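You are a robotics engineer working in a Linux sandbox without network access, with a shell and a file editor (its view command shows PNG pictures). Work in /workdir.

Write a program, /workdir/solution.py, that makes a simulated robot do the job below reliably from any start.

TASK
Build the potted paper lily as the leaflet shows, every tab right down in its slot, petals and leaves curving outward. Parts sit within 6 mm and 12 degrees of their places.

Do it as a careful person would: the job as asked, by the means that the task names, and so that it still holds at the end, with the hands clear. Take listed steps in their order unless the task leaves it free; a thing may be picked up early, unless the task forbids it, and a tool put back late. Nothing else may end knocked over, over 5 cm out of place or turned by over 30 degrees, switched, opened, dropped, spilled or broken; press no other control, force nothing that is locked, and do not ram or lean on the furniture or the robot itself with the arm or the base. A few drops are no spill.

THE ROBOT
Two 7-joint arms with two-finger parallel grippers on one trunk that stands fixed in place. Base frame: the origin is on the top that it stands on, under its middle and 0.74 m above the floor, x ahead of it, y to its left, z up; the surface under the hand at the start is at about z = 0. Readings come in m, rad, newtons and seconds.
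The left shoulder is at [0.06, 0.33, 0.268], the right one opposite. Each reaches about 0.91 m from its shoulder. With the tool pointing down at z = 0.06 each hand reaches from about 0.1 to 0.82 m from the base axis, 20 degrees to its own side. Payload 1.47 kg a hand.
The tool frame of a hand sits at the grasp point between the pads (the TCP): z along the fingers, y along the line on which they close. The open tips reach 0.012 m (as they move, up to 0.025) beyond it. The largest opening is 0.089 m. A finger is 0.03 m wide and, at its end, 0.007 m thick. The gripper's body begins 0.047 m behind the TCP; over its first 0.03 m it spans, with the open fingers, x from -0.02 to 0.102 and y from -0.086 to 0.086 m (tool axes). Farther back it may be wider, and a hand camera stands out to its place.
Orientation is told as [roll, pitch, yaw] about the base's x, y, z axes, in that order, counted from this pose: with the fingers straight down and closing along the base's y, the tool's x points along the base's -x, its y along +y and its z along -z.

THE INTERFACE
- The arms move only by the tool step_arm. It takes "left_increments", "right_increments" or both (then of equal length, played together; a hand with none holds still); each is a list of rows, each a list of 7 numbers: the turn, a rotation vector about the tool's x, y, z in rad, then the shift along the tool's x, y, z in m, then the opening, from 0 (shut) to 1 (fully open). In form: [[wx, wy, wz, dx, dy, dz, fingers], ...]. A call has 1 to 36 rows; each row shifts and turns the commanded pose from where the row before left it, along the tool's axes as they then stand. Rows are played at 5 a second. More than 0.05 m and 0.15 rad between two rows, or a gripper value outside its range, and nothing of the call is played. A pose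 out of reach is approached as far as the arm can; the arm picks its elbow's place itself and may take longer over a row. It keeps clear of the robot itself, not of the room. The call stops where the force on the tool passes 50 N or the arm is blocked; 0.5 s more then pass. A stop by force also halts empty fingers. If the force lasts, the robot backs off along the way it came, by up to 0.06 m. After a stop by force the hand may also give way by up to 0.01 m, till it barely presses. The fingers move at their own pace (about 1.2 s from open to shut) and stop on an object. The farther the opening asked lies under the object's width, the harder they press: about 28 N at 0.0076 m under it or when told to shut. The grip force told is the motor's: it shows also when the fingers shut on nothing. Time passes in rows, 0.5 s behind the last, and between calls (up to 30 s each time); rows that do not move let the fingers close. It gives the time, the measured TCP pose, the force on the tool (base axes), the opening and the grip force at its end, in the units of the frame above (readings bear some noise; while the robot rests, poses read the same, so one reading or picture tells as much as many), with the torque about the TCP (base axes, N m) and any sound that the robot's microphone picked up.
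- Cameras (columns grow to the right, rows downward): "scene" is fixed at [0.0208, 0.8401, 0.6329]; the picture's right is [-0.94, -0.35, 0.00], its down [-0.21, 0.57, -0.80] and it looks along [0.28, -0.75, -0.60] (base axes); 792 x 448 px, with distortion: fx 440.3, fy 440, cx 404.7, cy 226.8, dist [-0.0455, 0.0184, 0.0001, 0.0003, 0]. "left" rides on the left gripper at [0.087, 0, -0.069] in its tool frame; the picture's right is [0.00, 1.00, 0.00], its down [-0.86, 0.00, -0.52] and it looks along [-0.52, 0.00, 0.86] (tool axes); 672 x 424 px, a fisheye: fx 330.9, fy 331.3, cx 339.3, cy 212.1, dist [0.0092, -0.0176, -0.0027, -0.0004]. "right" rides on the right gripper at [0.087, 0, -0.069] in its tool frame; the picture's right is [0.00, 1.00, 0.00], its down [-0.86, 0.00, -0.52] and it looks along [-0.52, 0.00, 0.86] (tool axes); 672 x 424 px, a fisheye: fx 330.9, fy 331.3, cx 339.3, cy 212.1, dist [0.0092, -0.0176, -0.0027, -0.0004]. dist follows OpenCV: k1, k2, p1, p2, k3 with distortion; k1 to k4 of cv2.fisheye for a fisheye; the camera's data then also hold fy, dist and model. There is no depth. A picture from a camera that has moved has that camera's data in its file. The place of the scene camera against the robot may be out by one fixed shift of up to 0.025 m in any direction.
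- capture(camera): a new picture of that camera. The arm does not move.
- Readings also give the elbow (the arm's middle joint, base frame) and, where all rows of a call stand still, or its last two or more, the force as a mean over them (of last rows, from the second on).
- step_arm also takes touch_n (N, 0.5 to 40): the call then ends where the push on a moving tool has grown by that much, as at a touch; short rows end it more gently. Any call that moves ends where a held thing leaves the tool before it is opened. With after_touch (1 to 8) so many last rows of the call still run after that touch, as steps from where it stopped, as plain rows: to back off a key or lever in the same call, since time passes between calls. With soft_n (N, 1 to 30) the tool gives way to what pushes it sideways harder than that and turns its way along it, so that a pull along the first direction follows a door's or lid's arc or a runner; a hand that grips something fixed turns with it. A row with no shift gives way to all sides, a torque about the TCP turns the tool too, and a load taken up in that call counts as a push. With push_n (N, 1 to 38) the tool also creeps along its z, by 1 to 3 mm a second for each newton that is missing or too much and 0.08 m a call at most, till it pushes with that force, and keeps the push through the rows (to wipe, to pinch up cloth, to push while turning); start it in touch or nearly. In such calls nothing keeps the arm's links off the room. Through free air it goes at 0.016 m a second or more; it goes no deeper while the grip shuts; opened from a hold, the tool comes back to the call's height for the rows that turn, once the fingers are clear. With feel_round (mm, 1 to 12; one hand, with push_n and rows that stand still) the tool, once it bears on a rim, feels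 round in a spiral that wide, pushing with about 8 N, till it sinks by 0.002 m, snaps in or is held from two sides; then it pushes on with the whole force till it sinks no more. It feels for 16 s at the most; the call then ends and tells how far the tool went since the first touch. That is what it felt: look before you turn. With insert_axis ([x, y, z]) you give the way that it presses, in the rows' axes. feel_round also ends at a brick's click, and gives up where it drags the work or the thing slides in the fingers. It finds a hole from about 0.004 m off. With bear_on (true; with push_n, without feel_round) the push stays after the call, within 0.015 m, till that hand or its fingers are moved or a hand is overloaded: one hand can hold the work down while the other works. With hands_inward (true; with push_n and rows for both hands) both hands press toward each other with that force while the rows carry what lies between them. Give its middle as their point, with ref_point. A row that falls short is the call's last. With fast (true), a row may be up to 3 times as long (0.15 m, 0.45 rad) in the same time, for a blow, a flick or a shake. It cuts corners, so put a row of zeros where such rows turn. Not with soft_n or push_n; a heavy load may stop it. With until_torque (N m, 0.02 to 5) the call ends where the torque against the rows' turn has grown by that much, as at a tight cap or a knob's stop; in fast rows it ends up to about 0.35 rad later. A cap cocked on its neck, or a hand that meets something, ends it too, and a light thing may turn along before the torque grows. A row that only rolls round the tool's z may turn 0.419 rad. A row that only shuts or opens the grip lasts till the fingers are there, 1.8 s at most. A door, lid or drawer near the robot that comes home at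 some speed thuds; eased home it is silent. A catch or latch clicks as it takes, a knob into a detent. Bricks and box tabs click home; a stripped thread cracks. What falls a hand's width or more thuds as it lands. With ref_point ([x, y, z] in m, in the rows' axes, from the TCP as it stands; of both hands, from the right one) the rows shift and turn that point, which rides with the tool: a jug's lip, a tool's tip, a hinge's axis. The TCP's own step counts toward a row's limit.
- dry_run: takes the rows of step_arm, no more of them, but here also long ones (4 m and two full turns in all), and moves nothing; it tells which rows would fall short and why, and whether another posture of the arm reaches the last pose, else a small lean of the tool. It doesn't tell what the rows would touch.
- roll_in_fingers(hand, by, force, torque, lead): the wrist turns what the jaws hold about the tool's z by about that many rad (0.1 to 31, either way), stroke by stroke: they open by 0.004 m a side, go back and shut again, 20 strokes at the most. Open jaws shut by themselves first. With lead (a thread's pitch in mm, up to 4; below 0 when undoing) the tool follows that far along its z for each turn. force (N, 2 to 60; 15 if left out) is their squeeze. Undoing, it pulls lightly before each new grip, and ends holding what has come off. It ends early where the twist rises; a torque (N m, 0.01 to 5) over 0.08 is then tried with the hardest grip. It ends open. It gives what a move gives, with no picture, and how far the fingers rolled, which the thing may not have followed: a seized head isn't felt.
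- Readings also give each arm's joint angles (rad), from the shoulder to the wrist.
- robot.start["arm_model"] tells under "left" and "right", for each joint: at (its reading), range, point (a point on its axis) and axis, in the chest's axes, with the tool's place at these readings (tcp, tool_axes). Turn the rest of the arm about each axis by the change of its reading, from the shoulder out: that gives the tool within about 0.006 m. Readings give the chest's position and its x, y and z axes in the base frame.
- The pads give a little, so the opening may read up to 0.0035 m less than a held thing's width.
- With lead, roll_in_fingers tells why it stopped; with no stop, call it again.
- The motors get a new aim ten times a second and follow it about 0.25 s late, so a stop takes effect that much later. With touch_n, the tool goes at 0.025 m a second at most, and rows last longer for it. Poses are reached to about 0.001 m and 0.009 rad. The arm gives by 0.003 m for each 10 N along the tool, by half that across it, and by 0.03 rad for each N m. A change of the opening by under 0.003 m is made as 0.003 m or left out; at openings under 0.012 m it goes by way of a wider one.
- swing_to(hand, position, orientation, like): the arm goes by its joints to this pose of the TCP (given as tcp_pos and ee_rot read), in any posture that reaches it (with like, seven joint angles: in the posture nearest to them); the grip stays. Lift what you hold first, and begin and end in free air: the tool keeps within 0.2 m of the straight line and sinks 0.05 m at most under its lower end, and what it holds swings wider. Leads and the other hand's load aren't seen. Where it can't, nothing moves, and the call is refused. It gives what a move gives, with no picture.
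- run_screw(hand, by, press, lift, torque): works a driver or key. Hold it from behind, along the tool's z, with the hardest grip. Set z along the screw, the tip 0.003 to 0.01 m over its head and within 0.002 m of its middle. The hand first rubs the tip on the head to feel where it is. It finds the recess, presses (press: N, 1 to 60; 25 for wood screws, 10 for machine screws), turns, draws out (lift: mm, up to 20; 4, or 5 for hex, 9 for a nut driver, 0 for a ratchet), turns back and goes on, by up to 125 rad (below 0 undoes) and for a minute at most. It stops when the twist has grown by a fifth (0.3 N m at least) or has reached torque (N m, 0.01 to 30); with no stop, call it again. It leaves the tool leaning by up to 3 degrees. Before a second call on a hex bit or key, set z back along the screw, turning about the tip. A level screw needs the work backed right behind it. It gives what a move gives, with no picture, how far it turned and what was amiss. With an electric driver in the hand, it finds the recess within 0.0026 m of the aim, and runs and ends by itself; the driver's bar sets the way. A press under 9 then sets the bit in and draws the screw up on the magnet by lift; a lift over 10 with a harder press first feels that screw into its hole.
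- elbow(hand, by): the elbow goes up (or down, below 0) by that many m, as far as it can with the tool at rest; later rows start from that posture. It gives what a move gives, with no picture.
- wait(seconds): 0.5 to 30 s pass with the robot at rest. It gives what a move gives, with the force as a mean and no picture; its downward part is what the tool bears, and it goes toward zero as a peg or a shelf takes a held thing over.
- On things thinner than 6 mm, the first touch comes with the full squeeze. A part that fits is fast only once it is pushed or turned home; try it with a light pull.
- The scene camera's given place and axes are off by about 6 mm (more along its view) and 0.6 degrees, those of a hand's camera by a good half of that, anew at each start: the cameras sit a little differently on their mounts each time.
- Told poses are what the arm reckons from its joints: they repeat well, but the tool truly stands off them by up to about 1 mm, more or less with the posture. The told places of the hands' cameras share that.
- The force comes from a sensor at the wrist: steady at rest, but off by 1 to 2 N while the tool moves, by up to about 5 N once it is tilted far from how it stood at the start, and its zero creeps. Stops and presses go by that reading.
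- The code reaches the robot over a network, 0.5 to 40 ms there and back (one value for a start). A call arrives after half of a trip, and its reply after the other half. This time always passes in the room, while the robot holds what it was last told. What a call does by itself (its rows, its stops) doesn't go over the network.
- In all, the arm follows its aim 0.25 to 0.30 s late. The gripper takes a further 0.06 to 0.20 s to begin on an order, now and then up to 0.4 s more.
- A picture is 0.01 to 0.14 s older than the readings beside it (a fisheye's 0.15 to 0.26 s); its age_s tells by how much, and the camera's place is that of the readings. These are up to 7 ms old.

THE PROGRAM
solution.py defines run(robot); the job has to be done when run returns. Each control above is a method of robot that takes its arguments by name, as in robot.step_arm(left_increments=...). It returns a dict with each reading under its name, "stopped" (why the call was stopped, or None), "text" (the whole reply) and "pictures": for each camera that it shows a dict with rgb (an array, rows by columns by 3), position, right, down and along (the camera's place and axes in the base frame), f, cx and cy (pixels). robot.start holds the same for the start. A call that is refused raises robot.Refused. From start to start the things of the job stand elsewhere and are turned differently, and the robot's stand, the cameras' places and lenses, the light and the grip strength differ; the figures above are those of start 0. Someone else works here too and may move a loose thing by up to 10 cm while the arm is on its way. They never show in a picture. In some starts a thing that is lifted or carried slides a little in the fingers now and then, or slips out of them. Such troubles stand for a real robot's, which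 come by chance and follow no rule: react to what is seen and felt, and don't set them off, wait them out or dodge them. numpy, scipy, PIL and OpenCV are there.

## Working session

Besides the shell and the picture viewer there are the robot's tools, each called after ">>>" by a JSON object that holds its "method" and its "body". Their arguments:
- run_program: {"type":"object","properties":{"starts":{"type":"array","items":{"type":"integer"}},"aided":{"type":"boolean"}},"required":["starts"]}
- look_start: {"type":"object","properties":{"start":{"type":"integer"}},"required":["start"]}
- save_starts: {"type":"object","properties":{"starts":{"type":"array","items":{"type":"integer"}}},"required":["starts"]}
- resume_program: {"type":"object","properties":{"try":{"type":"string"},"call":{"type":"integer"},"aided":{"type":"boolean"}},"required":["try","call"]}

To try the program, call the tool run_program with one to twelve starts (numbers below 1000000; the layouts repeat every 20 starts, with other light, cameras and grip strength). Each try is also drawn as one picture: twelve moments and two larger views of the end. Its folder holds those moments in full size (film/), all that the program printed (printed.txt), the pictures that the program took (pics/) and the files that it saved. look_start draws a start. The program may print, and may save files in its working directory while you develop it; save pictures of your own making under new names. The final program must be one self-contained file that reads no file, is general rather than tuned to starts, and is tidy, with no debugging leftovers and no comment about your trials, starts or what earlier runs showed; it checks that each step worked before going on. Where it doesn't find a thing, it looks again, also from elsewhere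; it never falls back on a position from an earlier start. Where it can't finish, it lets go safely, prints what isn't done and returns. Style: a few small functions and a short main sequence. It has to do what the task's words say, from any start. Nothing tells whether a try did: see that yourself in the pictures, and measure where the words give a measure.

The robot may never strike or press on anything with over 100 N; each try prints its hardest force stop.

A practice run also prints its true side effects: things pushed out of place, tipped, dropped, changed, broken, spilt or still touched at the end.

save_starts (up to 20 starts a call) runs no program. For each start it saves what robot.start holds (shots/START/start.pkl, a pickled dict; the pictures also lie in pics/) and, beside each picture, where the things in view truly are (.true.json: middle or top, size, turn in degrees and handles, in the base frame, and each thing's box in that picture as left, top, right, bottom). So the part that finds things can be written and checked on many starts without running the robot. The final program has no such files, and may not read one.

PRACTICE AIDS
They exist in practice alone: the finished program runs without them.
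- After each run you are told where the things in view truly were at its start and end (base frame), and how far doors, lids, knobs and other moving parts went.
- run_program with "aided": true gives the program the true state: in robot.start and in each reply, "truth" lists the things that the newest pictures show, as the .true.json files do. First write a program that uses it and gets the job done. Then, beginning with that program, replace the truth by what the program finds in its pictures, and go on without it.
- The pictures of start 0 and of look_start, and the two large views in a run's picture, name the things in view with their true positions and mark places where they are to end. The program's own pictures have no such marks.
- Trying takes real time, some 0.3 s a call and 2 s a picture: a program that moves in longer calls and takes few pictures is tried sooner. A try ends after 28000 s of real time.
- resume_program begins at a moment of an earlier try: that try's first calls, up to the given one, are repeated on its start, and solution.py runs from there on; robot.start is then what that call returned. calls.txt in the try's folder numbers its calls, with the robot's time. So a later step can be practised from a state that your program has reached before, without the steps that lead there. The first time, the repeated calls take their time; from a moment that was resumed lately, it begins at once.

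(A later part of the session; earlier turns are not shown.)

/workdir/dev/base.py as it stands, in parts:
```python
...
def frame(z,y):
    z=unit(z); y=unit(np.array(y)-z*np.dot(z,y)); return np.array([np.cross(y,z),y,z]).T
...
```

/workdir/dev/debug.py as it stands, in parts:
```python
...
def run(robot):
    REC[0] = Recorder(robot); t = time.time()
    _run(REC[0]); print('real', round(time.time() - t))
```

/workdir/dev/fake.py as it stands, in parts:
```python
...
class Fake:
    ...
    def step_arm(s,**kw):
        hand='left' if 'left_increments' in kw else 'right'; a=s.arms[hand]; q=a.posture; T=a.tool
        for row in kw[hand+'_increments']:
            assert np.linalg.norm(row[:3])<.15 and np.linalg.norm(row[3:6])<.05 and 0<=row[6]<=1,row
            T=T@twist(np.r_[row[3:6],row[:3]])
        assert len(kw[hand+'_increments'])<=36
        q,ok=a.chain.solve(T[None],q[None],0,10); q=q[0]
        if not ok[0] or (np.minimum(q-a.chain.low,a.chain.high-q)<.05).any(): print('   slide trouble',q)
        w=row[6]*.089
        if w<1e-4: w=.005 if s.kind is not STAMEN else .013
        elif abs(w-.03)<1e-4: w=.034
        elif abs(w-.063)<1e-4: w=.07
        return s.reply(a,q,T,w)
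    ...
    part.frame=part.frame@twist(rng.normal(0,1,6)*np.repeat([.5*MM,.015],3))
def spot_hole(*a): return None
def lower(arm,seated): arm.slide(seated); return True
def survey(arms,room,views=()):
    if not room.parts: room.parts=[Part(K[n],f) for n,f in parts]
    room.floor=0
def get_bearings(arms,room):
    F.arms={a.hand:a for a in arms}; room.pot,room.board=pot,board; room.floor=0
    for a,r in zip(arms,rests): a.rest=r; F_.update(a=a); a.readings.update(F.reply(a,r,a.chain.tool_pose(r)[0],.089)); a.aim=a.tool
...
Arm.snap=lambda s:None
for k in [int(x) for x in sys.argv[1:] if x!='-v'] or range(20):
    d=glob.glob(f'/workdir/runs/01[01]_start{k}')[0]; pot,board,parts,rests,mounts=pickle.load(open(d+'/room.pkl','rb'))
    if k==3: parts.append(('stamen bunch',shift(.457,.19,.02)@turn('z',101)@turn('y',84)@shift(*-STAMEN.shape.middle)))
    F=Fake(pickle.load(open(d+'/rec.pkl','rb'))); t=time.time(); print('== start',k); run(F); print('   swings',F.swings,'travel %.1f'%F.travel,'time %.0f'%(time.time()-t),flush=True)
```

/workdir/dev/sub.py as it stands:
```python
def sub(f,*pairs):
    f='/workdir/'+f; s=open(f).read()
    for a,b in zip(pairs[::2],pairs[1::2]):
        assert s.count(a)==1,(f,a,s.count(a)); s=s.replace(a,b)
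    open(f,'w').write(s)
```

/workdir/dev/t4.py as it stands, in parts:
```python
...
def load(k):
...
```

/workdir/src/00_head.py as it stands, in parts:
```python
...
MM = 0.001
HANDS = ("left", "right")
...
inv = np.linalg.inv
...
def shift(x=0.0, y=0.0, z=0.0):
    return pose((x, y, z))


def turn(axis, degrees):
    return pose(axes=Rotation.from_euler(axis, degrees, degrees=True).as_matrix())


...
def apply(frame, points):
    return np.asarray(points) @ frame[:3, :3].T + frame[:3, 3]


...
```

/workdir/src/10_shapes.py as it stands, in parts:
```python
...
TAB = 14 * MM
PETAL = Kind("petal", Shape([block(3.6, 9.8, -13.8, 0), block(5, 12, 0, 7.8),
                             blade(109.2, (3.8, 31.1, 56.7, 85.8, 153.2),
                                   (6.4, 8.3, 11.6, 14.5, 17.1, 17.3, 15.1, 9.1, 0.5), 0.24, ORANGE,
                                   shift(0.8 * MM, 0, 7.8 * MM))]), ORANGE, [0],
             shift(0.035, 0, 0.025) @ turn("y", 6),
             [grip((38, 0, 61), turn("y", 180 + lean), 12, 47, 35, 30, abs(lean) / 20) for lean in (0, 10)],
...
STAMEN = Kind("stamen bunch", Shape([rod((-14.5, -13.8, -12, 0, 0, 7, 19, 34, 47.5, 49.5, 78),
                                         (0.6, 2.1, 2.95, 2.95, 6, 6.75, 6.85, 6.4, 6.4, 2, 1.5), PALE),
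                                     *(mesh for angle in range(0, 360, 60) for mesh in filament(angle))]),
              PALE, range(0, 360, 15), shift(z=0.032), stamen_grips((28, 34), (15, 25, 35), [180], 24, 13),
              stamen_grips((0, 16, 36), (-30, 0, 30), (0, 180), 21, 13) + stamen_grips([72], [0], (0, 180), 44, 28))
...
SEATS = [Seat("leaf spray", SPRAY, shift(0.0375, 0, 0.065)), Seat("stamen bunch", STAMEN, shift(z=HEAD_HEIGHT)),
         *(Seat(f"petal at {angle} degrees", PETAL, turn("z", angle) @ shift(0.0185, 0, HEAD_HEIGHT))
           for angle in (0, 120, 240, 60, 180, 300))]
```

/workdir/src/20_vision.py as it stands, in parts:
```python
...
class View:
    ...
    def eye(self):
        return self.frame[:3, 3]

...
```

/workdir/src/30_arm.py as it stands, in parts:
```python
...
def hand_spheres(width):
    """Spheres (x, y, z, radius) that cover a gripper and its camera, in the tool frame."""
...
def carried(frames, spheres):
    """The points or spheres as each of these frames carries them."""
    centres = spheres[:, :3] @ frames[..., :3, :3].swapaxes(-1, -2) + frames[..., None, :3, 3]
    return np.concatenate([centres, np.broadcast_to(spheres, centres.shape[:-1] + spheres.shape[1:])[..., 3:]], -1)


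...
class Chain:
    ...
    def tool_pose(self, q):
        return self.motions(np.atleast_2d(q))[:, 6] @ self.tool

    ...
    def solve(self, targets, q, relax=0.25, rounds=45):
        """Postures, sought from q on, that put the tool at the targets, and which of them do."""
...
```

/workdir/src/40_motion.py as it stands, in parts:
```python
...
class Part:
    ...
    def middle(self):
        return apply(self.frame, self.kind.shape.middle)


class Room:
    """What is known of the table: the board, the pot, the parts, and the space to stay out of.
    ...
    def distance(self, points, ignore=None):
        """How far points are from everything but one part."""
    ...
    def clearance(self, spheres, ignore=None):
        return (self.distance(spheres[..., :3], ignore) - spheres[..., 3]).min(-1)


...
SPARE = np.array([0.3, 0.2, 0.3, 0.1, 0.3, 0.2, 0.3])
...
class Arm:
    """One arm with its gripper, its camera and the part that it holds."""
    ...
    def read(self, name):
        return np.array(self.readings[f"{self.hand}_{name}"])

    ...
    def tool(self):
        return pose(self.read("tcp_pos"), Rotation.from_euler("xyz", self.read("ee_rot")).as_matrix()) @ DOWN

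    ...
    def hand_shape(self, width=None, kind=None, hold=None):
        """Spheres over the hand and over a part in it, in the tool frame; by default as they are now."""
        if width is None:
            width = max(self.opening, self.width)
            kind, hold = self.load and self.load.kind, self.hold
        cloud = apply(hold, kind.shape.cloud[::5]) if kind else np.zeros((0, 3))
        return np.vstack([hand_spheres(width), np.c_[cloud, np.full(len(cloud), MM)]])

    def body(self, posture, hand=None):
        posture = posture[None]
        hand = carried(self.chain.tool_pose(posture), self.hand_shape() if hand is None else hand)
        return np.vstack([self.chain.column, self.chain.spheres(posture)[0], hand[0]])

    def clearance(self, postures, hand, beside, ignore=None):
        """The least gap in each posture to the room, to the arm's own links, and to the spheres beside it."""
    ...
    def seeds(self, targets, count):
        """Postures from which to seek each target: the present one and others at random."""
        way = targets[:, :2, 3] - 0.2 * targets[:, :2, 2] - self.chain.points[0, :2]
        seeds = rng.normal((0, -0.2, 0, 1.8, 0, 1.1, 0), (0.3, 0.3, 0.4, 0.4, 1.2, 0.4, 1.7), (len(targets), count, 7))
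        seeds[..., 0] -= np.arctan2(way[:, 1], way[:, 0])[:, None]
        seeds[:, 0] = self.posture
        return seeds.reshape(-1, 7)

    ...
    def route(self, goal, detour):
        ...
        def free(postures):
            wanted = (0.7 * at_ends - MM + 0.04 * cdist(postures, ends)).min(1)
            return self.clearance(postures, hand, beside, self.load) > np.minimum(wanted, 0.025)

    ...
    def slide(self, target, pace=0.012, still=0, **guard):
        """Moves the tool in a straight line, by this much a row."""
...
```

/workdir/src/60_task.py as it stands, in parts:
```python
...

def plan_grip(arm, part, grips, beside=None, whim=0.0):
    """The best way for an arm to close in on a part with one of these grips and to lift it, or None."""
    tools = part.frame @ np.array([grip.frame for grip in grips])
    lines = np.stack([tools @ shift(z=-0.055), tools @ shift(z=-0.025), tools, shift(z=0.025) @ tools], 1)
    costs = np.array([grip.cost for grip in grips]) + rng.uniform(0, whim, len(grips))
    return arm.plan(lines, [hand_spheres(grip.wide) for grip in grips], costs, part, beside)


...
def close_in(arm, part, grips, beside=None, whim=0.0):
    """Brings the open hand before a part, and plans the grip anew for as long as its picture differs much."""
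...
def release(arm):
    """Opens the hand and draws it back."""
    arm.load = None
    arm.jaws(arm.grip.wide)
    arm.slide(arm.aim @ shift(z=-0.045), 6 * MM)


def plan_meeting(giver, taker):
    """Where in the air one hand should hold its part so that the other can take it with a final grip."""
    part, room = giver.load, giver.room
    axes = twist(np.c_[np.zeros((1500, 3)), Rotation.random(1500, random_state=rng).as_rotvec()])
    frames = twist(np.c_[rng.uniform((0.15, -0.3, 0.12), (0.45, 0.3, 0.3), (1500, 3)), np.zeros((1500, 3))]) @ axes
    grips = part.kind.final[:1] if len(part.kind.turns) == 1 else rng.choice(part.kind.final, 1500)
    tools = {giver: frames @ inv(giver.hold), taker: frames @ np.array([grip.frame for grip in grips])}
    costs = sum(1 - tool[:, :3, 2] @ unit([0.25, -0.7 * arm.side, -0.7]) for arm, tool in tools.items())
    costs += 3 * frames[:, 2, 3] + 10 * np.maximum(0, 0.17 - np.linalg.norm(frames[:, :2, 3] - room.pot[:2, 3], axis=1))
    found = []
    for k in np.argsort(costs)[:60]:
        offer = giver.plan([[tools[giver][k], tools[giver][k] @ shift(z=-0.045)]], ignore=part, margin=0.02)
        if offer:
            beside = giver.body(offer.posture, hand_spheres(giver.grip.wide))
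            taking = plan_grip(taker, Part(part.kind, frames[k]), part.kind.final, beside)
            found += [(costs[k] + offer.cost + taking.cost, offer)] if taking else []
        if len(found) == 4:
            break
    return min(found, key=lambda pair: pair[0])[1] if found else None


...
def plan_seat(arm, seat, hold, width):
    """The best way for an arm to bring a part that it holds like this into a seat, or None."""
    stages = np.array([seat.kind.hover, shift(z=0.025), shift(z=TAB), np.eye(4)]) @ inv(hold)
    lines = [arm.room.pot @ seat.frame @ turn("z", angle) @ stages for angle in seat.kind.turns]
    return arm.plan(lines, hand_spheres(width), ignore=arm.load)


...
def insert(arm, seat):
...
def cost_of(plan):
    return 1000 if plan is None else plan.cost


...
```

```bash
cd /workdir; cat view/f1.txt view/f2.txt
```

```text
== start 0
The lily is built.
   swings 83 travel 25.3 time 40
== start 1
petal at 0 degrees: the right arm finds no free way
petal at 0 degrees: the right arm finds no free way
petal at 0 degrees: the right arm finds no free way
petal at 0 degrees: the right arm finds no free way
petal at 0 degrees: the right arm finds no free way
petal at 0 degrees: the right arm finds no free way
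Giving up: too many tries
Not done: petal at 0 degrees, petal at 120 degrees, petal at 240 degrees, petal at 60 degrees, petal at 180 degrees, petal at 300 degrees
   swings 8 travel 2.2 time 59
== start 2
stamen bunch: the right hand missed the stamen bunch
stamen bunch: the right hand missed the stamen bunch
stamen bunch: the right hand missed the stamen bunch
stamen bunch: the right hand missed the stamen bunch
stamen bunch: the right hand missed the stamen bunch
stamen bunch: the right hand missed the stamen bunch
Giving up: too many tries
Not done: stamen bunch, petal at 0 degrees, petal at 120 degrees, petal at 240 degrees, petal at 60 degrees, petal at 180 degrees, petal at 300 degrees
   swings 33 travel 12.4 time 29
== start 3
petal at 300 degrees: the right hand cannot get at the petal
petal at 300 degrees: the right hand cannot get at the petal
petal at 300 degrees: the right hand cannot get at the petal
petal at 300 degrees: the right hand cannot get at the petal
petal at 300 degrees: the right hand cannot get at the petal
petal at 300 degrees: the right hand cannot get at the petal
Giving up: too many tries
Not done: petal at 300 degrees
   swings 66 travel 19.8 time 29
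== start 4
petal at 120 degrees: the left hand cannot get at the petal
petal at 240 degrees: the left hand cannot get at the petal
petal at 180 degrees: the left hand cannot get at the petal
petal at 180 degrees: the left hand cannot get at the petal
petal at 180 degrees: the left hand cannot get at the petal
petal at 180 degrees: the left hand cannot get at the petal
petal at 180 degrees: the left hand cannot get at the petal
petal at 180 degrees: the left hand cannot get at the petal
Giving up: too many tries
Not done: petal at 180 degrees, petal at 300 degrees
   swings 46 travel 15.9 time 35
== start 5
stamen bunch: the right hand cannot get at the stamen bunch
stamen bunch: the right hand cannot get at the stamen bunch
stamen bunch: the right hand cannot get at the stamen bunch
stamen bunch: the right hand cannot get at the stamen bunch
stamen bunch: the right hand cannot get at the stamen bunch
stamen bunch: the right hand cannot get at the stamen bunch
Giving up: too many tries
Not done: stamen bunch, petal at 0 degrees, petal at 120 degrees, petal at 240 degrees, petal at 60 degrees, petal at 180 degrees, petal at 300 degrees
   swings 8 travel 2.6 time 21
== start 6
petal at 0 degrees: the left arm finds no free way
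petal at 0 degrees: the left arm finds no free way
petal at 0 degrees: the left arm finds no free way
petal at 0 degrees: the left arm finds no free way
petal at 0 degrees: the left arm finds no free way
petal at 0 degrees: the left arm finds no free way
Giving up: too many tries
Not done: petal at 0 degrees, petal at 120 degrees, petal at 240 degrees, petal at 60 degrees, petal at 180 degrees, petal at 300 degrees
   swings 10 travel 3.0 time 50
== start 7
stamen bunch: the left arm cannot get there
petal at 0 degrees: the right arm finds no free way
petal at 0 degrees: the right arm finds no free way
petal at 0 degrees: the right arm finds no free way
petal at 0 degrees: the right arm finds no free way
petal at 0 degrees: the right arm finds no free way
petal at 0 degrees: the right arm finds no free way
Giving up: too many tries
Not done: petal at 0 degrees, petal at 120 degrees, petal at 240 degrees, petal at 60 degrees, petal at 180 degrees, petal at 300 degrees
   swings 16 travel 5.4 time 177
== start 8
petal at 240 degrees: the right hand cannot get at the petal
petal at 180 degrees: the left hand cannot get at the petal
petal at 180 degrees: the left hand cannot get at the petal
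petal at 180 degrees: the left hand cannot get at the petal
petal at 180 degrees: the left hand cannot get at the petal
petal at 180 degrees: the left hand cannot get at the petal
petal at 180 degrees: the left hand cannot get at the petal
Giving up: too many tries
Not done: petal at 180 degrees, petal at 300 degrees
   swings 46 travel 13.9 time 47
== start 9
petal at 0 degrees: the right arm finds no free way
petal at 0 degrees: the right arm finds no free way
petal at 0 degrees: the right arm finds no free way
petal at 0 degrees: the right arm finds no free way
petal at 0 degrees: the right arm finds no free way
petal at 0 degrees: the right arm finds no free way
Giving up: too many tries
Not done: petal at 0 degrees, petal at 120 degrees, petal at 240 degrees, petal at 60 degrees, petal at 180 degrees, petal at 300 degrees
   swings 8 travel 2.4 time 47
== start 10
petal at 0 degrees: the right arm finds no free way
petal at 0 degrees: the right arm finds no free way
petal at 0 degrees: the right arm finds no free way
petal at 0 degrees: the right arm finds no free way
petal at 0 degrees: the right arm finds no free way
petal at 0 degrees: the right arm finds no free way
Giving up: too many tries
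Not done: petal at 0 degrees, petal at 120 degrees, petal at 240 degrees, petal at 60 degrees, petal at 180 degrees, petal at 300 degrees
   swings 8 travel 2.2 time 50
== start 11
petal at 0 degrees: the right hand cannot get at the petal
petal at 0 degrees: the right hand cannot get at the petal
petal at 0 degrees: the right arm finds no free way
petal at 0 degrees: the right arm finds no free way
petal at 0 degrees: the right arm finds no free way
petal at 0 degrees: the right arm finds no free way
Giving up: too many tries
Not done: petal at 0 degrees, petal at 120 degrees, petal at 240 degrees, petal at 60 degrees, petal at 180 degrees, petal at 300 degrees
   swings 8 travel 2.2 time 49
== start 12
stamen bunch: the left arm cannot get there
petal at 0 degrees: the left arm finds no free way
petal at 0 degrees: the left arm finds no free way
petal at 0 degrees: the left arm finds no free way
petal at 0 degrees: the left arm finds no free way
petal at 0 degrees: the left arm finds no free way
petal at 0 degrees: the left arm finds no free way
Giving up: too many tries
Not done: petal at 0 degrees, petal at 120 degrees, petal at 240 degrees, petal at 60 degrees, petal at 180 degrees, petal at 300 degrees
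   swings 16 travel 5.9 time 188
== start 13
stamen bunch: the right hand missed the stamen bunch
stamen bunch: the right hand missed the stamen bunch
stamen bunch: the right hand missed the stamen bunch
stamen bunch: the right hand missed the stamen bunch
stamen bunch: the right hand missed the stamen bunch
stamen bunch: the right hand missed the stamen bunch
Giving up: too many tries
Not done: stamen bunch, petal at 0 degrees, petal at 120 degrees, petal at 240 degrees, petal at 60 degrees, petal at 180 degrees, petal at 300 degrees
   swings 27 travel 11.4 time 15
== start 14
stamen bunch: the left arm cannot get there
petal at 240 degrees: the left arm finds no free way
petal at 180 degrees: the left hand cannot get at the petal
petal at 180 degrees: the left hand cannot get at the petal
petal at 180 degrees: the left hand cannot get at the petal
petal at 180 degrees: the left hand cannot get at the petal
petal at 180 degrees: the left hand cannot get at the petal
petal at 180 degrees: the left hand cannot get at the petal
Giving up: too many tries
Not done: petal at 180 degrees, petal at 300 degrees
   swings 61 travel 19.2 time 153
```

```bash
cd /workdir; kill -- -$(cat /tmp/bash_jobs.1000/13f6118b477c/pid); export OMP_NUM_THREADS=1 OPENBLAS_NUM_THREADS=1
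python3 - <<'P'
import sys; sys.path.insert(0,'dev')
from sub import sub
sub('dev/fake.py',"F_={}","""F_={}
_route=Arm.route
def route(s,goal,detour):
    try: return _route(s,goal,detour)
    except Setback:
        hand,beside=s.hand_shape(),s.other.body(s.other.posture); Q=np.linspace(s.posture,goal,12)
        print('   no route',s.hand,s.posture,goal,s.clearance(Q,hand,beside,s.load)*1000, s.tool[:3,3],s.chain.tool_pose(goal)[0,:3,3]); raise
Arm.route=route
def free_hands(arms,_f=free_hands):
    F.fails=getattr(F,'fails',0)+1
    if F.fails>2 and '-k' not in sys.argv: raise KeyboardInterrupt
    _f(arms)
""","if x!='-v'","if x[0]!='-'","run(F); print(","\n    try: run(F)\n    except KeyboardInterrupt: print('   ABORT')\n    print(",
"if w<1e-4: w=.005 if s.kind is not STAMEN else .013","if w<1e-4: w=a.width if a.load else s.held",
"def spot_hole","def close_in(*a,_f=close_in):\n    g=_f(*a); F.held=g.held; return g\ndef spot_hole")
P
python3 dev/fake.py 1 -v | tail -32
```

```text
   seat leaf spray [ 0.34  0.45 -0.34] [ 0.21 -1.07 -0.22]
costs stamen bunch [[0.8]
 [0.8]] [[3.5]
 [3.1]]
chosen [ 0.5  -0.05  0.02] right right True
  swing right [ 0.51 -0.04  0.09] [ 0.5   0.48  0.13  1.78 -0.2   1.04 -1.53]
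  swing right [ 0.37 -0.08  0.24] [ 0.05  0.38  0.45  1.68  0.32  1.84 -1.92]
  swing right [ 0.33 -0.13  0.19] [-0.21  0.57  0.52  1.84  0.41  1.92 -2.57]
   no route right [-0.17  0.77  0.49  1.6   0.34  2.   -2.54] [ 0.06  0.33  0.04  1.89  0.56  1.83 -1.93] [-38.42 -32.76 -26.8  -20.49 -13.79  -6.67   0.9    8.92  17.43  25.59  28.63  32.73] [ 0.38 -0.14  0.16] [ 0.39 -0.16  0.2 ]
   seat stamen bunch [-0.05 -0.19  0.87] [  -0.7    -0.27 -135.06]
costs petal at 0 degrees [[   1.2    0.5    0.3    0.9    0.3    0.4]
 [   0.5 1000.     0.9    0.2    1.     1.3]] [[   2.     0.6    0.8   22.     1.2 1000. ]
 [   2.9    0.4    0.4    2.     0.4 1000. ]]
chosen [0.29 0.18 0.07] right right True
   no route right [-0.17  0.77  0.49  1.6   0.34  2.   -2.54] [ 0.85  0.43  0.28  1.72 -0.06  1.05 -1.99] [-38.42 -25.96  -9.6   10.76  24.52  20.05  11.55  16.52   9.32  17.18  23.61   5.82] [ 0.38 -0.14  0.16] [0.31 0.18 0.15]
petal at 0 degrees: the right arm finds no free way
   no route right [-0.17  0.77  0.49  1.6   0.34  2.   -2.54] [-0.5  -0.67 -0.15  2.23 -0.09  1.57  0.95] [-38.42 -20.82   6.59  50.22  94.99 125.23 129.88 152.82 193.54 179.11 153.77 131.17] [ 0.38 -0.14  0.16] [ 0.27 -0.52  0.36]
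costs petal at 0 degrees [[   1.2    0.5    0.3    0.9    0.3    0.4]
 [   0.5 1000.     0.9    0.2    1.     1.3]] [[   2.1    0.6    0.8   22.     1.2 1000. ]
 [   2.9    0.4    0.4    2.     0.4 1000. ]]
chosen [ 0.29 -0.36  0.07] right right True
   no route right [-0.17  0.77  0.49  1.6   0.34  2.   -2.54] [ 0.93 -1.06 -0.94  2.75 -0.78  1.37 -2.54] [-38.42  -6.68  30.    53.62  87.66  92.66  95.88  99.06  92.31  67.14  48.93  39.75] [ 0.38 -0.14  0.16] [ 0.31 -0.35  0.15]
petal at 0 degrees: the right arm finds no free way
   no route right [-0.17  0.77  0.49  1.6   0.34  2.   -2.54] [-0.5  -0.67 -0.15  2.23 -0.09  1.57  0.95] [-38.42 -20.82   6.59  50.22  94.99 125.23 129.88 152.82 193.54 179.11 153.77 131.17] [ 0.38 -0.14  0.16] [ 0.27 -0.52  0.36]
costs petal at 0 degrees [[   1.2    0.5    0.3    0.9    0.3    0.4]
 [   0.5 1000.     0.9    0.2    1.     1.3]] [[   2.1    0.6    0.8   22.     1.2 1000. ]
 [   2.9    0.4    0.4    2.     0.4 1000. ]]
chosen [ 0.29 -0.36  0.07] right right True
   no route right [-0.17  0.77  0.49  1.6   0.34  2.   -2.54] [ 1.08 -0.84 -1.06  2.6  -0.65  1.4  -2.6 ] [-38.42 -11.48  19.94  42.22  74.82  90.83  93.71  96.57  99.4   93.71  69.81  37.44] [ 0.38 -0.14  0.16] [ 0.32 -0.35  0.15]
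petal at 0 degrees: the right arm finds no free way
   ABORT
   swings 8 travel 2.3 time 25
```

```bash
cd /workdir; export OMP_NUM_THREADS=1 OPENBLAS_NUM_THREADS=1
python3 - <<'P'
import sys; sys.path.insert(0,'dev')
from sub import sub
sub('src/40_motion.py','(0.7 * at_ends - MM + 0.04','(at_ends - 0.3 * np.abs(at_ends) - MM + 0.04')
sub('src/60_task.py','''    stages = np.array([seat.kind.hover, shift(z=0.025), shift(z=TAB), np.eye(4)]) @ inv(hold)
''','''    stages = [stage @ inv(hold) for stage in (seat.kind.hover, shift(z=0.025), shift(z=TAB), np.eye(4))]
    stages.insert(3, stages[3] @ BACK)
''','arm.slide(arm.aim @ shift(z=-0.045), 6 * MM)','arm.slide(arm.aim @ BACK, 6 * MM)','tools[giver][k] @ shift(z=-0.045)]]','tools[giver][k] @ BACK]]',
'def plan_grip(','BACK = shift(z=-0.035)\n\n\ndef plan_grip(')
P
cat > dev/t7.py <<'E'
exec(open('/workdir/dev/fake.py').read().split('for k in [int')[0])
def setup(k):
    global pot,board,parts,rests,F
    d=glob.glob(f'/workdir/runs/01[01]_start{k}')[0]; pot,board,parts,rests,mounts=pickle.load(open(d+'/room.pkl','rb'))
    if k==3: parts.append(('stamen bunch',shift(.457,.19,.02)@turn('z',101)@turn('y',84)@shift(*-STAMEN.shape.middle)))
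    F=Fake(pickle.load(open(d+'/rec.pkl','rb'))); room=Room(); rd=dict(F.start); arms=L,R=[Arm(F,rd,room,h) for h in HANDS]; L.other,R.other=R,L
    get_bearings(arms,room); survey(arms,room); return arms,room
if __name__=='__main__':
  for k in map(int,sys.argv[1:]):
    arms,room=setup(k); out=[]
    for seat in SEATS[:3]:
        for p in [p for p in room.parts if p.kind is seat.kind]:
            c=[cost_of(plan_grip(a,p,g)) for g in (p.kind.final,p.kind.passing) for a in arms]
            if min(c)>3 or (p.kind is STAMEN and min(c[:2])>10): print(k,p.kind.name,p.middle,'tilt %.0f'%np.degrees(np.arccos(p.frame[2,2])),'z',p.frame[:3,2],np.array(c),flush=True)
            if p.kind is not PETAL: p.frame=room.pot@seat.frame
E
(timeout 500 python3 dev/t7.py 0 1 2 3 4 5 6 7 8 9 > view/f1.txt 2>&1 & timeout 500 python3 dev/t7.py 10 11 12 13 14 15 16 17 18 19 > view/f2.txt 2>&1; wait); cat view/f1.txt view/f2.txt
```

```text
1 stamen bunch [ 0.5  -0.05  0.02] tilt 81 z [-0.6   0.78  0.16] [3.48 3.3  3.49 3.34]
1 petal [ 0.16 -0.45  0.01] tilt 77 z [-0.62 -0.75  0.22] [1000 1000 1000 1000]
2 stamen bunch [0.32 0.13 0.02] tilt 85 z [-0.08  0.99  0.08] [1000.   1000.      3.6     3.41]
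2 petal [0.25 0.31 0.02] tilt 77 z [ 0.97 -0.    0.23] [1000 1000 1000 1000]
2 petal [0.   0.15 0.02] tilt 81 z [-0.64 -0.75  0.16] [1000 1000 1000 1000]
3 petal [0.21 0.25 0.02] tilt 69 z [0.94 0.04 0.35] [1000 1000 1000 1000]
4 petal [ 0.27 -0.47  0.02] tilt 86 z [ 0.98 -0.19  0.07] [1000.   1000.   1000.      4.11]
4 petal [ 0.13 -0.24  0.02] tilt 84 z [-0.05 -0.99  0.11] [1000 1000 1000 1000]
4 petal [0.08 0.18 0.01] tilt 77 z [-0.04 -0.97  0.23] [1000 1000 1000 1000]
5 petal [ 0.17 -0.15  0.01] tilt 80 z [ 0.23 -0.96  0.17] [1000.   1000.      3.94 1000.  ]
6 petal [ 0.18 -0.08  0.02] tilt 85 z [ 0.59 -0.8   0.09] [1000 1000 1000 1000]
6 petal [0.23 0.47 0.01] tilt 77 z [-0.95  0.22  0.23] [1000.   1000.      3.26 1000.  ]
7 stamen bunch [0.5  0.07 0.02] tilt 90 z [ 1.    0.02 -0.  ] [1000.   1000.      2.88    2.67]
7 petal [ 0.18 -0.38  0.02] tilt 83 z [ 0.07 -0.99  0.12] [1000 1000 1000 1000]
8 petal [ 0.24 -0.38  0.01] tilt 146 z [ 0.5   0.25 -0.83] [1000.   1000.   1000.      4.27]
9 petal [ 0.29 -0.31  0.01] tilt 68 z [-0.88  0.28  0.38] [1000 1000 1000 1000]
10 petal [0.22 0.43 0.01] tilt 79 z [-0.92 -0.33  0.2 ] [1000 1000 1000 1000]
11 petal [ 0.19 -0.31  0.01] tilt 77 z [-0.47 -0.85  0.22] [1000 1000 1000 1000]
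11 petal [0.18 0.05 0.01] tilt 82 z [-0.01 -0.99  0.14] [1000 1000 1000 1000]
12 stamen bunch [0.38 0.31 0.02] tilt 84 z [ 0.8  -0.6   0.11] [1000.   1000.      3.86    3.4 ]
12 petal [0.17 0.24 0.02] tilt 84 z [-0.93 -0.35  0.11] [1000.   1000.   1000.      3.69]
12 petal [0.09 0.46 0.01] tilt 78 z [-0.95 -0.25  0.2 ] [1000 1000 1000 1000]
13 stamen bunch [0.48 0.05 0.02] tilt 85 z [ 0.79 -0.61  0.08] [1000.   1000.      6.91    3.72]
13 petal [ 0.18 -0.29  0.02] tilt 84 z [ 0.47 -0.88  0.11] [1000 1000 1000 1000]
13 petal [0.21 0.2  0.02] tilt 67 z [0.17 0.91 0.39] [1000 1000 1000 1000]
14 stamen bunch [0.41 0.   0.02] tilt 83 z [-0.99 -0.01  0.12] [1000.   1000.      2.36    2.56]
14 petal [0.04 0.16 0.01] tilt 74 z [-0.51 -0.82  0.27] [1000 1000 1000 1000]
15 stamen bunch [0.41 0.06 0.02] tilt 86 z [1.   0.04 0.08] [1000.   1000.      1.73    1.81]
15 petal [ 0.06 -0.47  0.01] tilt 76 z [-0.25 -0.94  0.24] [1000 1000 1000 1000]
16 stamen bunch [ 0.41 -0.14  0.02] tilt 83 z [-0.98 -0.13  0.12] [1000 1000 1000 1000]
16 petal [ 0.23 -0.43  0.02] tilt 85 z [-0.36 -0.93  0.09] [1000 1000 1000 1000]
17 stamen bunch [ 0.44 -0.01  0.02] tilt 86 z [0.81 0.58 0.07] [1000.   1000.      3.04    3.09]
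17 petal [0.28 0.33 0.01] tilt 76 z [-0.64  0.73  0.24] [1000.   1000.      3.99    4.47]
18 petal [ 0.13 -0.5   0.01] tilt 75 z [-0.41 -0.87  0.26] [1000 1000 1000 1000]
19 petal [0.22 0.29 0.01] tilt 78 z [-0.85 -0.48  0.21] [1000 1000 1000 1000]
```

```bash
cd /workdir; export OMP_NUM_THREADS=1 OPENBLAS_NUM_THREADS=1
cat > dev/t8.py <<'E'
exec(open('/workdir/dev/t7.py').read().split("if __name__")[0])
def why(arms,room,p,grips):
    tools=p.frame@np.array([g.frame for g in grips]); hands=np.array([hand_spheres(g.wide) for g in grips])
    S=np.array([carried(t,h) for t,h in zip(tools,hands)]); D=room.distance(S[...,:3],p)-S[...,3]; gaps=D.min(1); b=gaps.argmax()
    tab=apply(p.frame,[0,0,0]); low=apply(p.frame,p.kind.shape.vertices)[:,2].min()
    txt='tab %s low %.1f ok %d best %.1f at %s'%(tab*1000,low*1000,(gaps>MM).sum(),gaps[b]*1000,S[b,D[b].argmin(),:3])
    fit=np.flatnonzero(gaps>MM)[:60]
    if len(fit):
        for a in arms:
            a.chain.low[5]=-1.65; ch=np.repeat(fit,12); sd=a.seeds(tools[fit],12); sd[1::3,5]*=-.5
            q,ok=a.chain.solve(tools[ch],sd); a.chain.low[5]=.05
            lim=(np.minimum(q-np.r_[a.chain.low[:5],-1.65,a.chain.low[6]],a.chain.high-q)>SPARE).all(1); sel=np.flatnonzero(ok&lim)
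            c=np.array([a.clearance(q[[i]],hands[ch[i]],a.other.chain.column,p)[0] for i in sel[:150]]); good=sel[:150][c>MM]
            txt+='\n      %s ik %d lim %d clear %d'%(a.hand,ok.sum(),len(sel),len(good))
            if len(good): i=good[q[good,5].argmax()]; txt+=' maxq6 %s'%q[i]
    return txt
for arg in sys.argv[1:]:
    k,x,y=map(float,arg.split(',')); arms,room=setup(int(k)); p=min(room.parts,key=lambda p:np.linalg.norm(p.middle[:2]-(x,y)))
    print(arg,p.kind.name,why(arms,room,p,p.kind.final if p.kind is STAMEN else p.kind.passing))
E
(python3 dev/t8.py 1,.16,-.45 2,.25,.31 2,0,.15 2,.32,.13 3,.21,.25 4,.13,-.24 4,.08,.18 6,.18,-.08 7,.5,.07 7,.18,-.38 9,.29,-.31 10,.22,.43 > view/f1.txt 2>&1 & python3 dev/t8.py 11,.19,-.31 11,.18,.05 12,.09,.46 12,.38,.31 13,.18,-.29 13,.21,.2 13,.48,.05 14,.04,.16 14,.41,0 15,.06,-.47 15,.41,.06 16,.41,-.14 16,.23,-.43 17,.44,0 18,.13,-.5 19,.22,.29 > view/f2.txt 2>&1; wait); cat view/f1.txt view/f2.txt
```

```text
1,.16,-.45 petal tab [ 162.84 -398.49    7.99] low -1.0 ok 9 best 5.0 at [ 0.14 -0.4   0.  ]
      left ik 20 lim 20 clear 0
      right ik 74 lim 15 clear 1 maxq6 [-0.09 -0.08  0.19  2.94  2.73 -0.44  2.75]
2,.25,.31 petal tab [205.41 285.36  18.57] low 0.7 ok 10 best 5.7 at [0.22 0.3  0.02]
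      left ik 88 lim 12 clear 0
      right ik 59 lim 42 clear 0
2,0,.15 petal tab [ 40.46 178.85  41.8 ] low -22.0 ok 28 best 29.1 at [0.04 0.2  0.03]
      left ik 336 lim 160 clear 0
      right ik 65 lim 25 clear 0
2,.32,.13 stamen bunch tab [325.17  85.47  15.74] low 8.0 ok 0 best -2.1 at [0.31 0.13 0.01]
3,.21,.25 petal tab [168.25 218.97   9.33] low -0.4 ok 8 best 5.3 at [0.15 0.23 0.01]
      left ik 67 lim 15 clear 1 maxq6 [ 1.41 -0.21 -0.29  2.94  2.75 -0.36  1.51]
      right ik 88 lim 49 clear 11 maxq6 [-2.72 -1.65 -1.47  1.75 -1.7   1.76 -1.02]
4,.13,-.24 petal tab [ 108.84 -199.34    8.03] low 1.4 ok 10 best 4.6 at [ 0.12 -0.18  0.  ]
      left ik 120 lim 90 clear 50 maxq6 [ 0.84  0.58  0.72  2.07 -0.92  0.69 -2.55]
      right ik 98 lim 21 clear 10 maxq6 [-0.45 -0.54  1.38  2.88 -2.3  -0.67  1.74]
4,.08,.18 petal tab [ 54.28 227.37   7.5 ] low -1.5 ok 8 best 5.0 at [0.04 0.22 0.  ]
      left ik 42 lim 9 clear 0
      right ik 88 lim 40 clear 0
6,.18,-.08 petal tab [132.48 -66.28   7.83] low 1.4 ok 6 best 4.2 at [ 0.11 -0.06  0.  ]
      left ik 72 lim 71 clear 0
      right ik 72 lim 37 clear 0
7,.5,.07 stamen bunch tab [456.42  68.5   15.86] low 2.0 ok 0 best -43.5 at [0.6  0.07 0.09]
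7,.18,-.38 petal tab [ 146.15 -335.47    9.83] low 0.9 ok 19 best 5.9 at [ 0.13 -0.32  0.01]
      left ik 175 lim 55 clear 0
      right ik 156 lim 6 clear 0
9,.29,-.31 petal tab [ 336.11 -302.95    8.53] low -1.5 ok 0 best -0.5 at [ 0.35 -0.32 -0.  ]
10,.22,.43 petal tab [250.98 467.48   3.82] low -3.8 ok 0 best 0.2 at [0.23 0.48 0.  ]
11,.19,-.31 petal tab [ 191.24 -263.09    9.25] low 0.4 ok 0 best -0.2 at [ 0.21 -0.26  0.  ]
11,.18,.05 petal tab [151.61  90.86   4.67] low -2.3 ok 0 best 0.6 at [0.16 0.08 0.  ]
12,.09,.46 petal tab [126.32 499.88   9.03] low -2.0 ok 13 best 6.0 at [0.11 0.51 0.01]
      left ik 150 lim 6 clear 1 maxq6 [ 0.2   0.55 -1.44  2.66 -2.48 -0.66  1.57]
      right ik 0 lim 0 clear 0
12,.38,.31 stamen bunch tab [342.16 334.5   12.96] low 7.0 ok 0 best 1.0 at [0.39 0.32 0.01]
13,.18,-.29 petal tab [ 141.76 -266.25    6.87] low -0.2 ok 7 best 3.0 at [ 0.15 -0.25  0.  ]
      left ik 69 lim 62 clear 0
      right ik 53 lim 14 clear 0
13,.21,.2 petal tab [222.47 149.03  15.92] low -1.2 ok 0 best -0.2 at [0.21 0.14 0.01]
13,.48,.05 stamen bunch tab [450.98  79.21  12.55] low 5.1 ok 0 best -4.4 at [0.48 0.04 0.  ]
14,.04,.16 petal tab [ 42.99 207.12   5.99] low -2.7 ok 4 best 3.2 at [0.04 0.23 0.  ]
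      left ik 34 lim 7 clear 0
      right ik 48 lim 23 clear 0
14,.41,0 stamen bunch tab [455.28   2.95  14.03] low 8.1 ok 0 best -2.5 at [0.32 0.02 0.1 ]
15,.06,-.47 petal tab [  44.13 -423.87    7.07] low -1.2 ok 5 best 3.7 at [ 0.03 -0.43  0.  ]
      left ik 0 lim 0 clear 0
      right ik 43 lim 0 clear 0
15,.41,.06 stamen bunch tab [364.9   56.12  17.04] low 9.3 ok 0 best 0.1 at [0.38 0.08 0.02]
16,.41,-.14 stamen bunch tab [ 450.29 -136.59   14.66] low 8.8 ok 0 best -4.2 at [ 0.41 -0.16  0.02]
16,.23,-.43 petal tab [ 224.54 -383.12   15.88] low 0.3 ok 8 best 2.8 at [ 0.24 -0.37  0.01]
      left ik 20 lim 20 clear 0
      right ik 96 lim 8 clear 6 maxq6 [ 0.42 -0.17 -0.33  2.89  2.66 -0.4   2.47]
17,.44,0 stamen bunch tab [404.22 -32.4   15.18] low 6.2 ok 0 best -2.4 at [0.51 0.06 0.1 ]
18,.13,-.5 petal tab [ 126.66 -449.45    7.32] low -1.2 ok 8 best 5.1 at [ 0.11 -0.45  0.01]
      left ik 19 lim 19 clear 0
      right ik 77 lim 16 clear 4 maxq6 [ 0.88 -0.64 -1.48  2.89  2.17 -0.81  2.4 ]
19,.22,.29 petal tab [242.23 337.77   4.82] low -3.0 ok 2 best 1.5 at [0.24 0.32 0.  ]
      left ik 24 lim 0 clear 0
      right ik 19 lim 14 clear 6 maxq6 [ 1.16  0.97  0.22  1.2  -0.22  0.92  0.91]
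```

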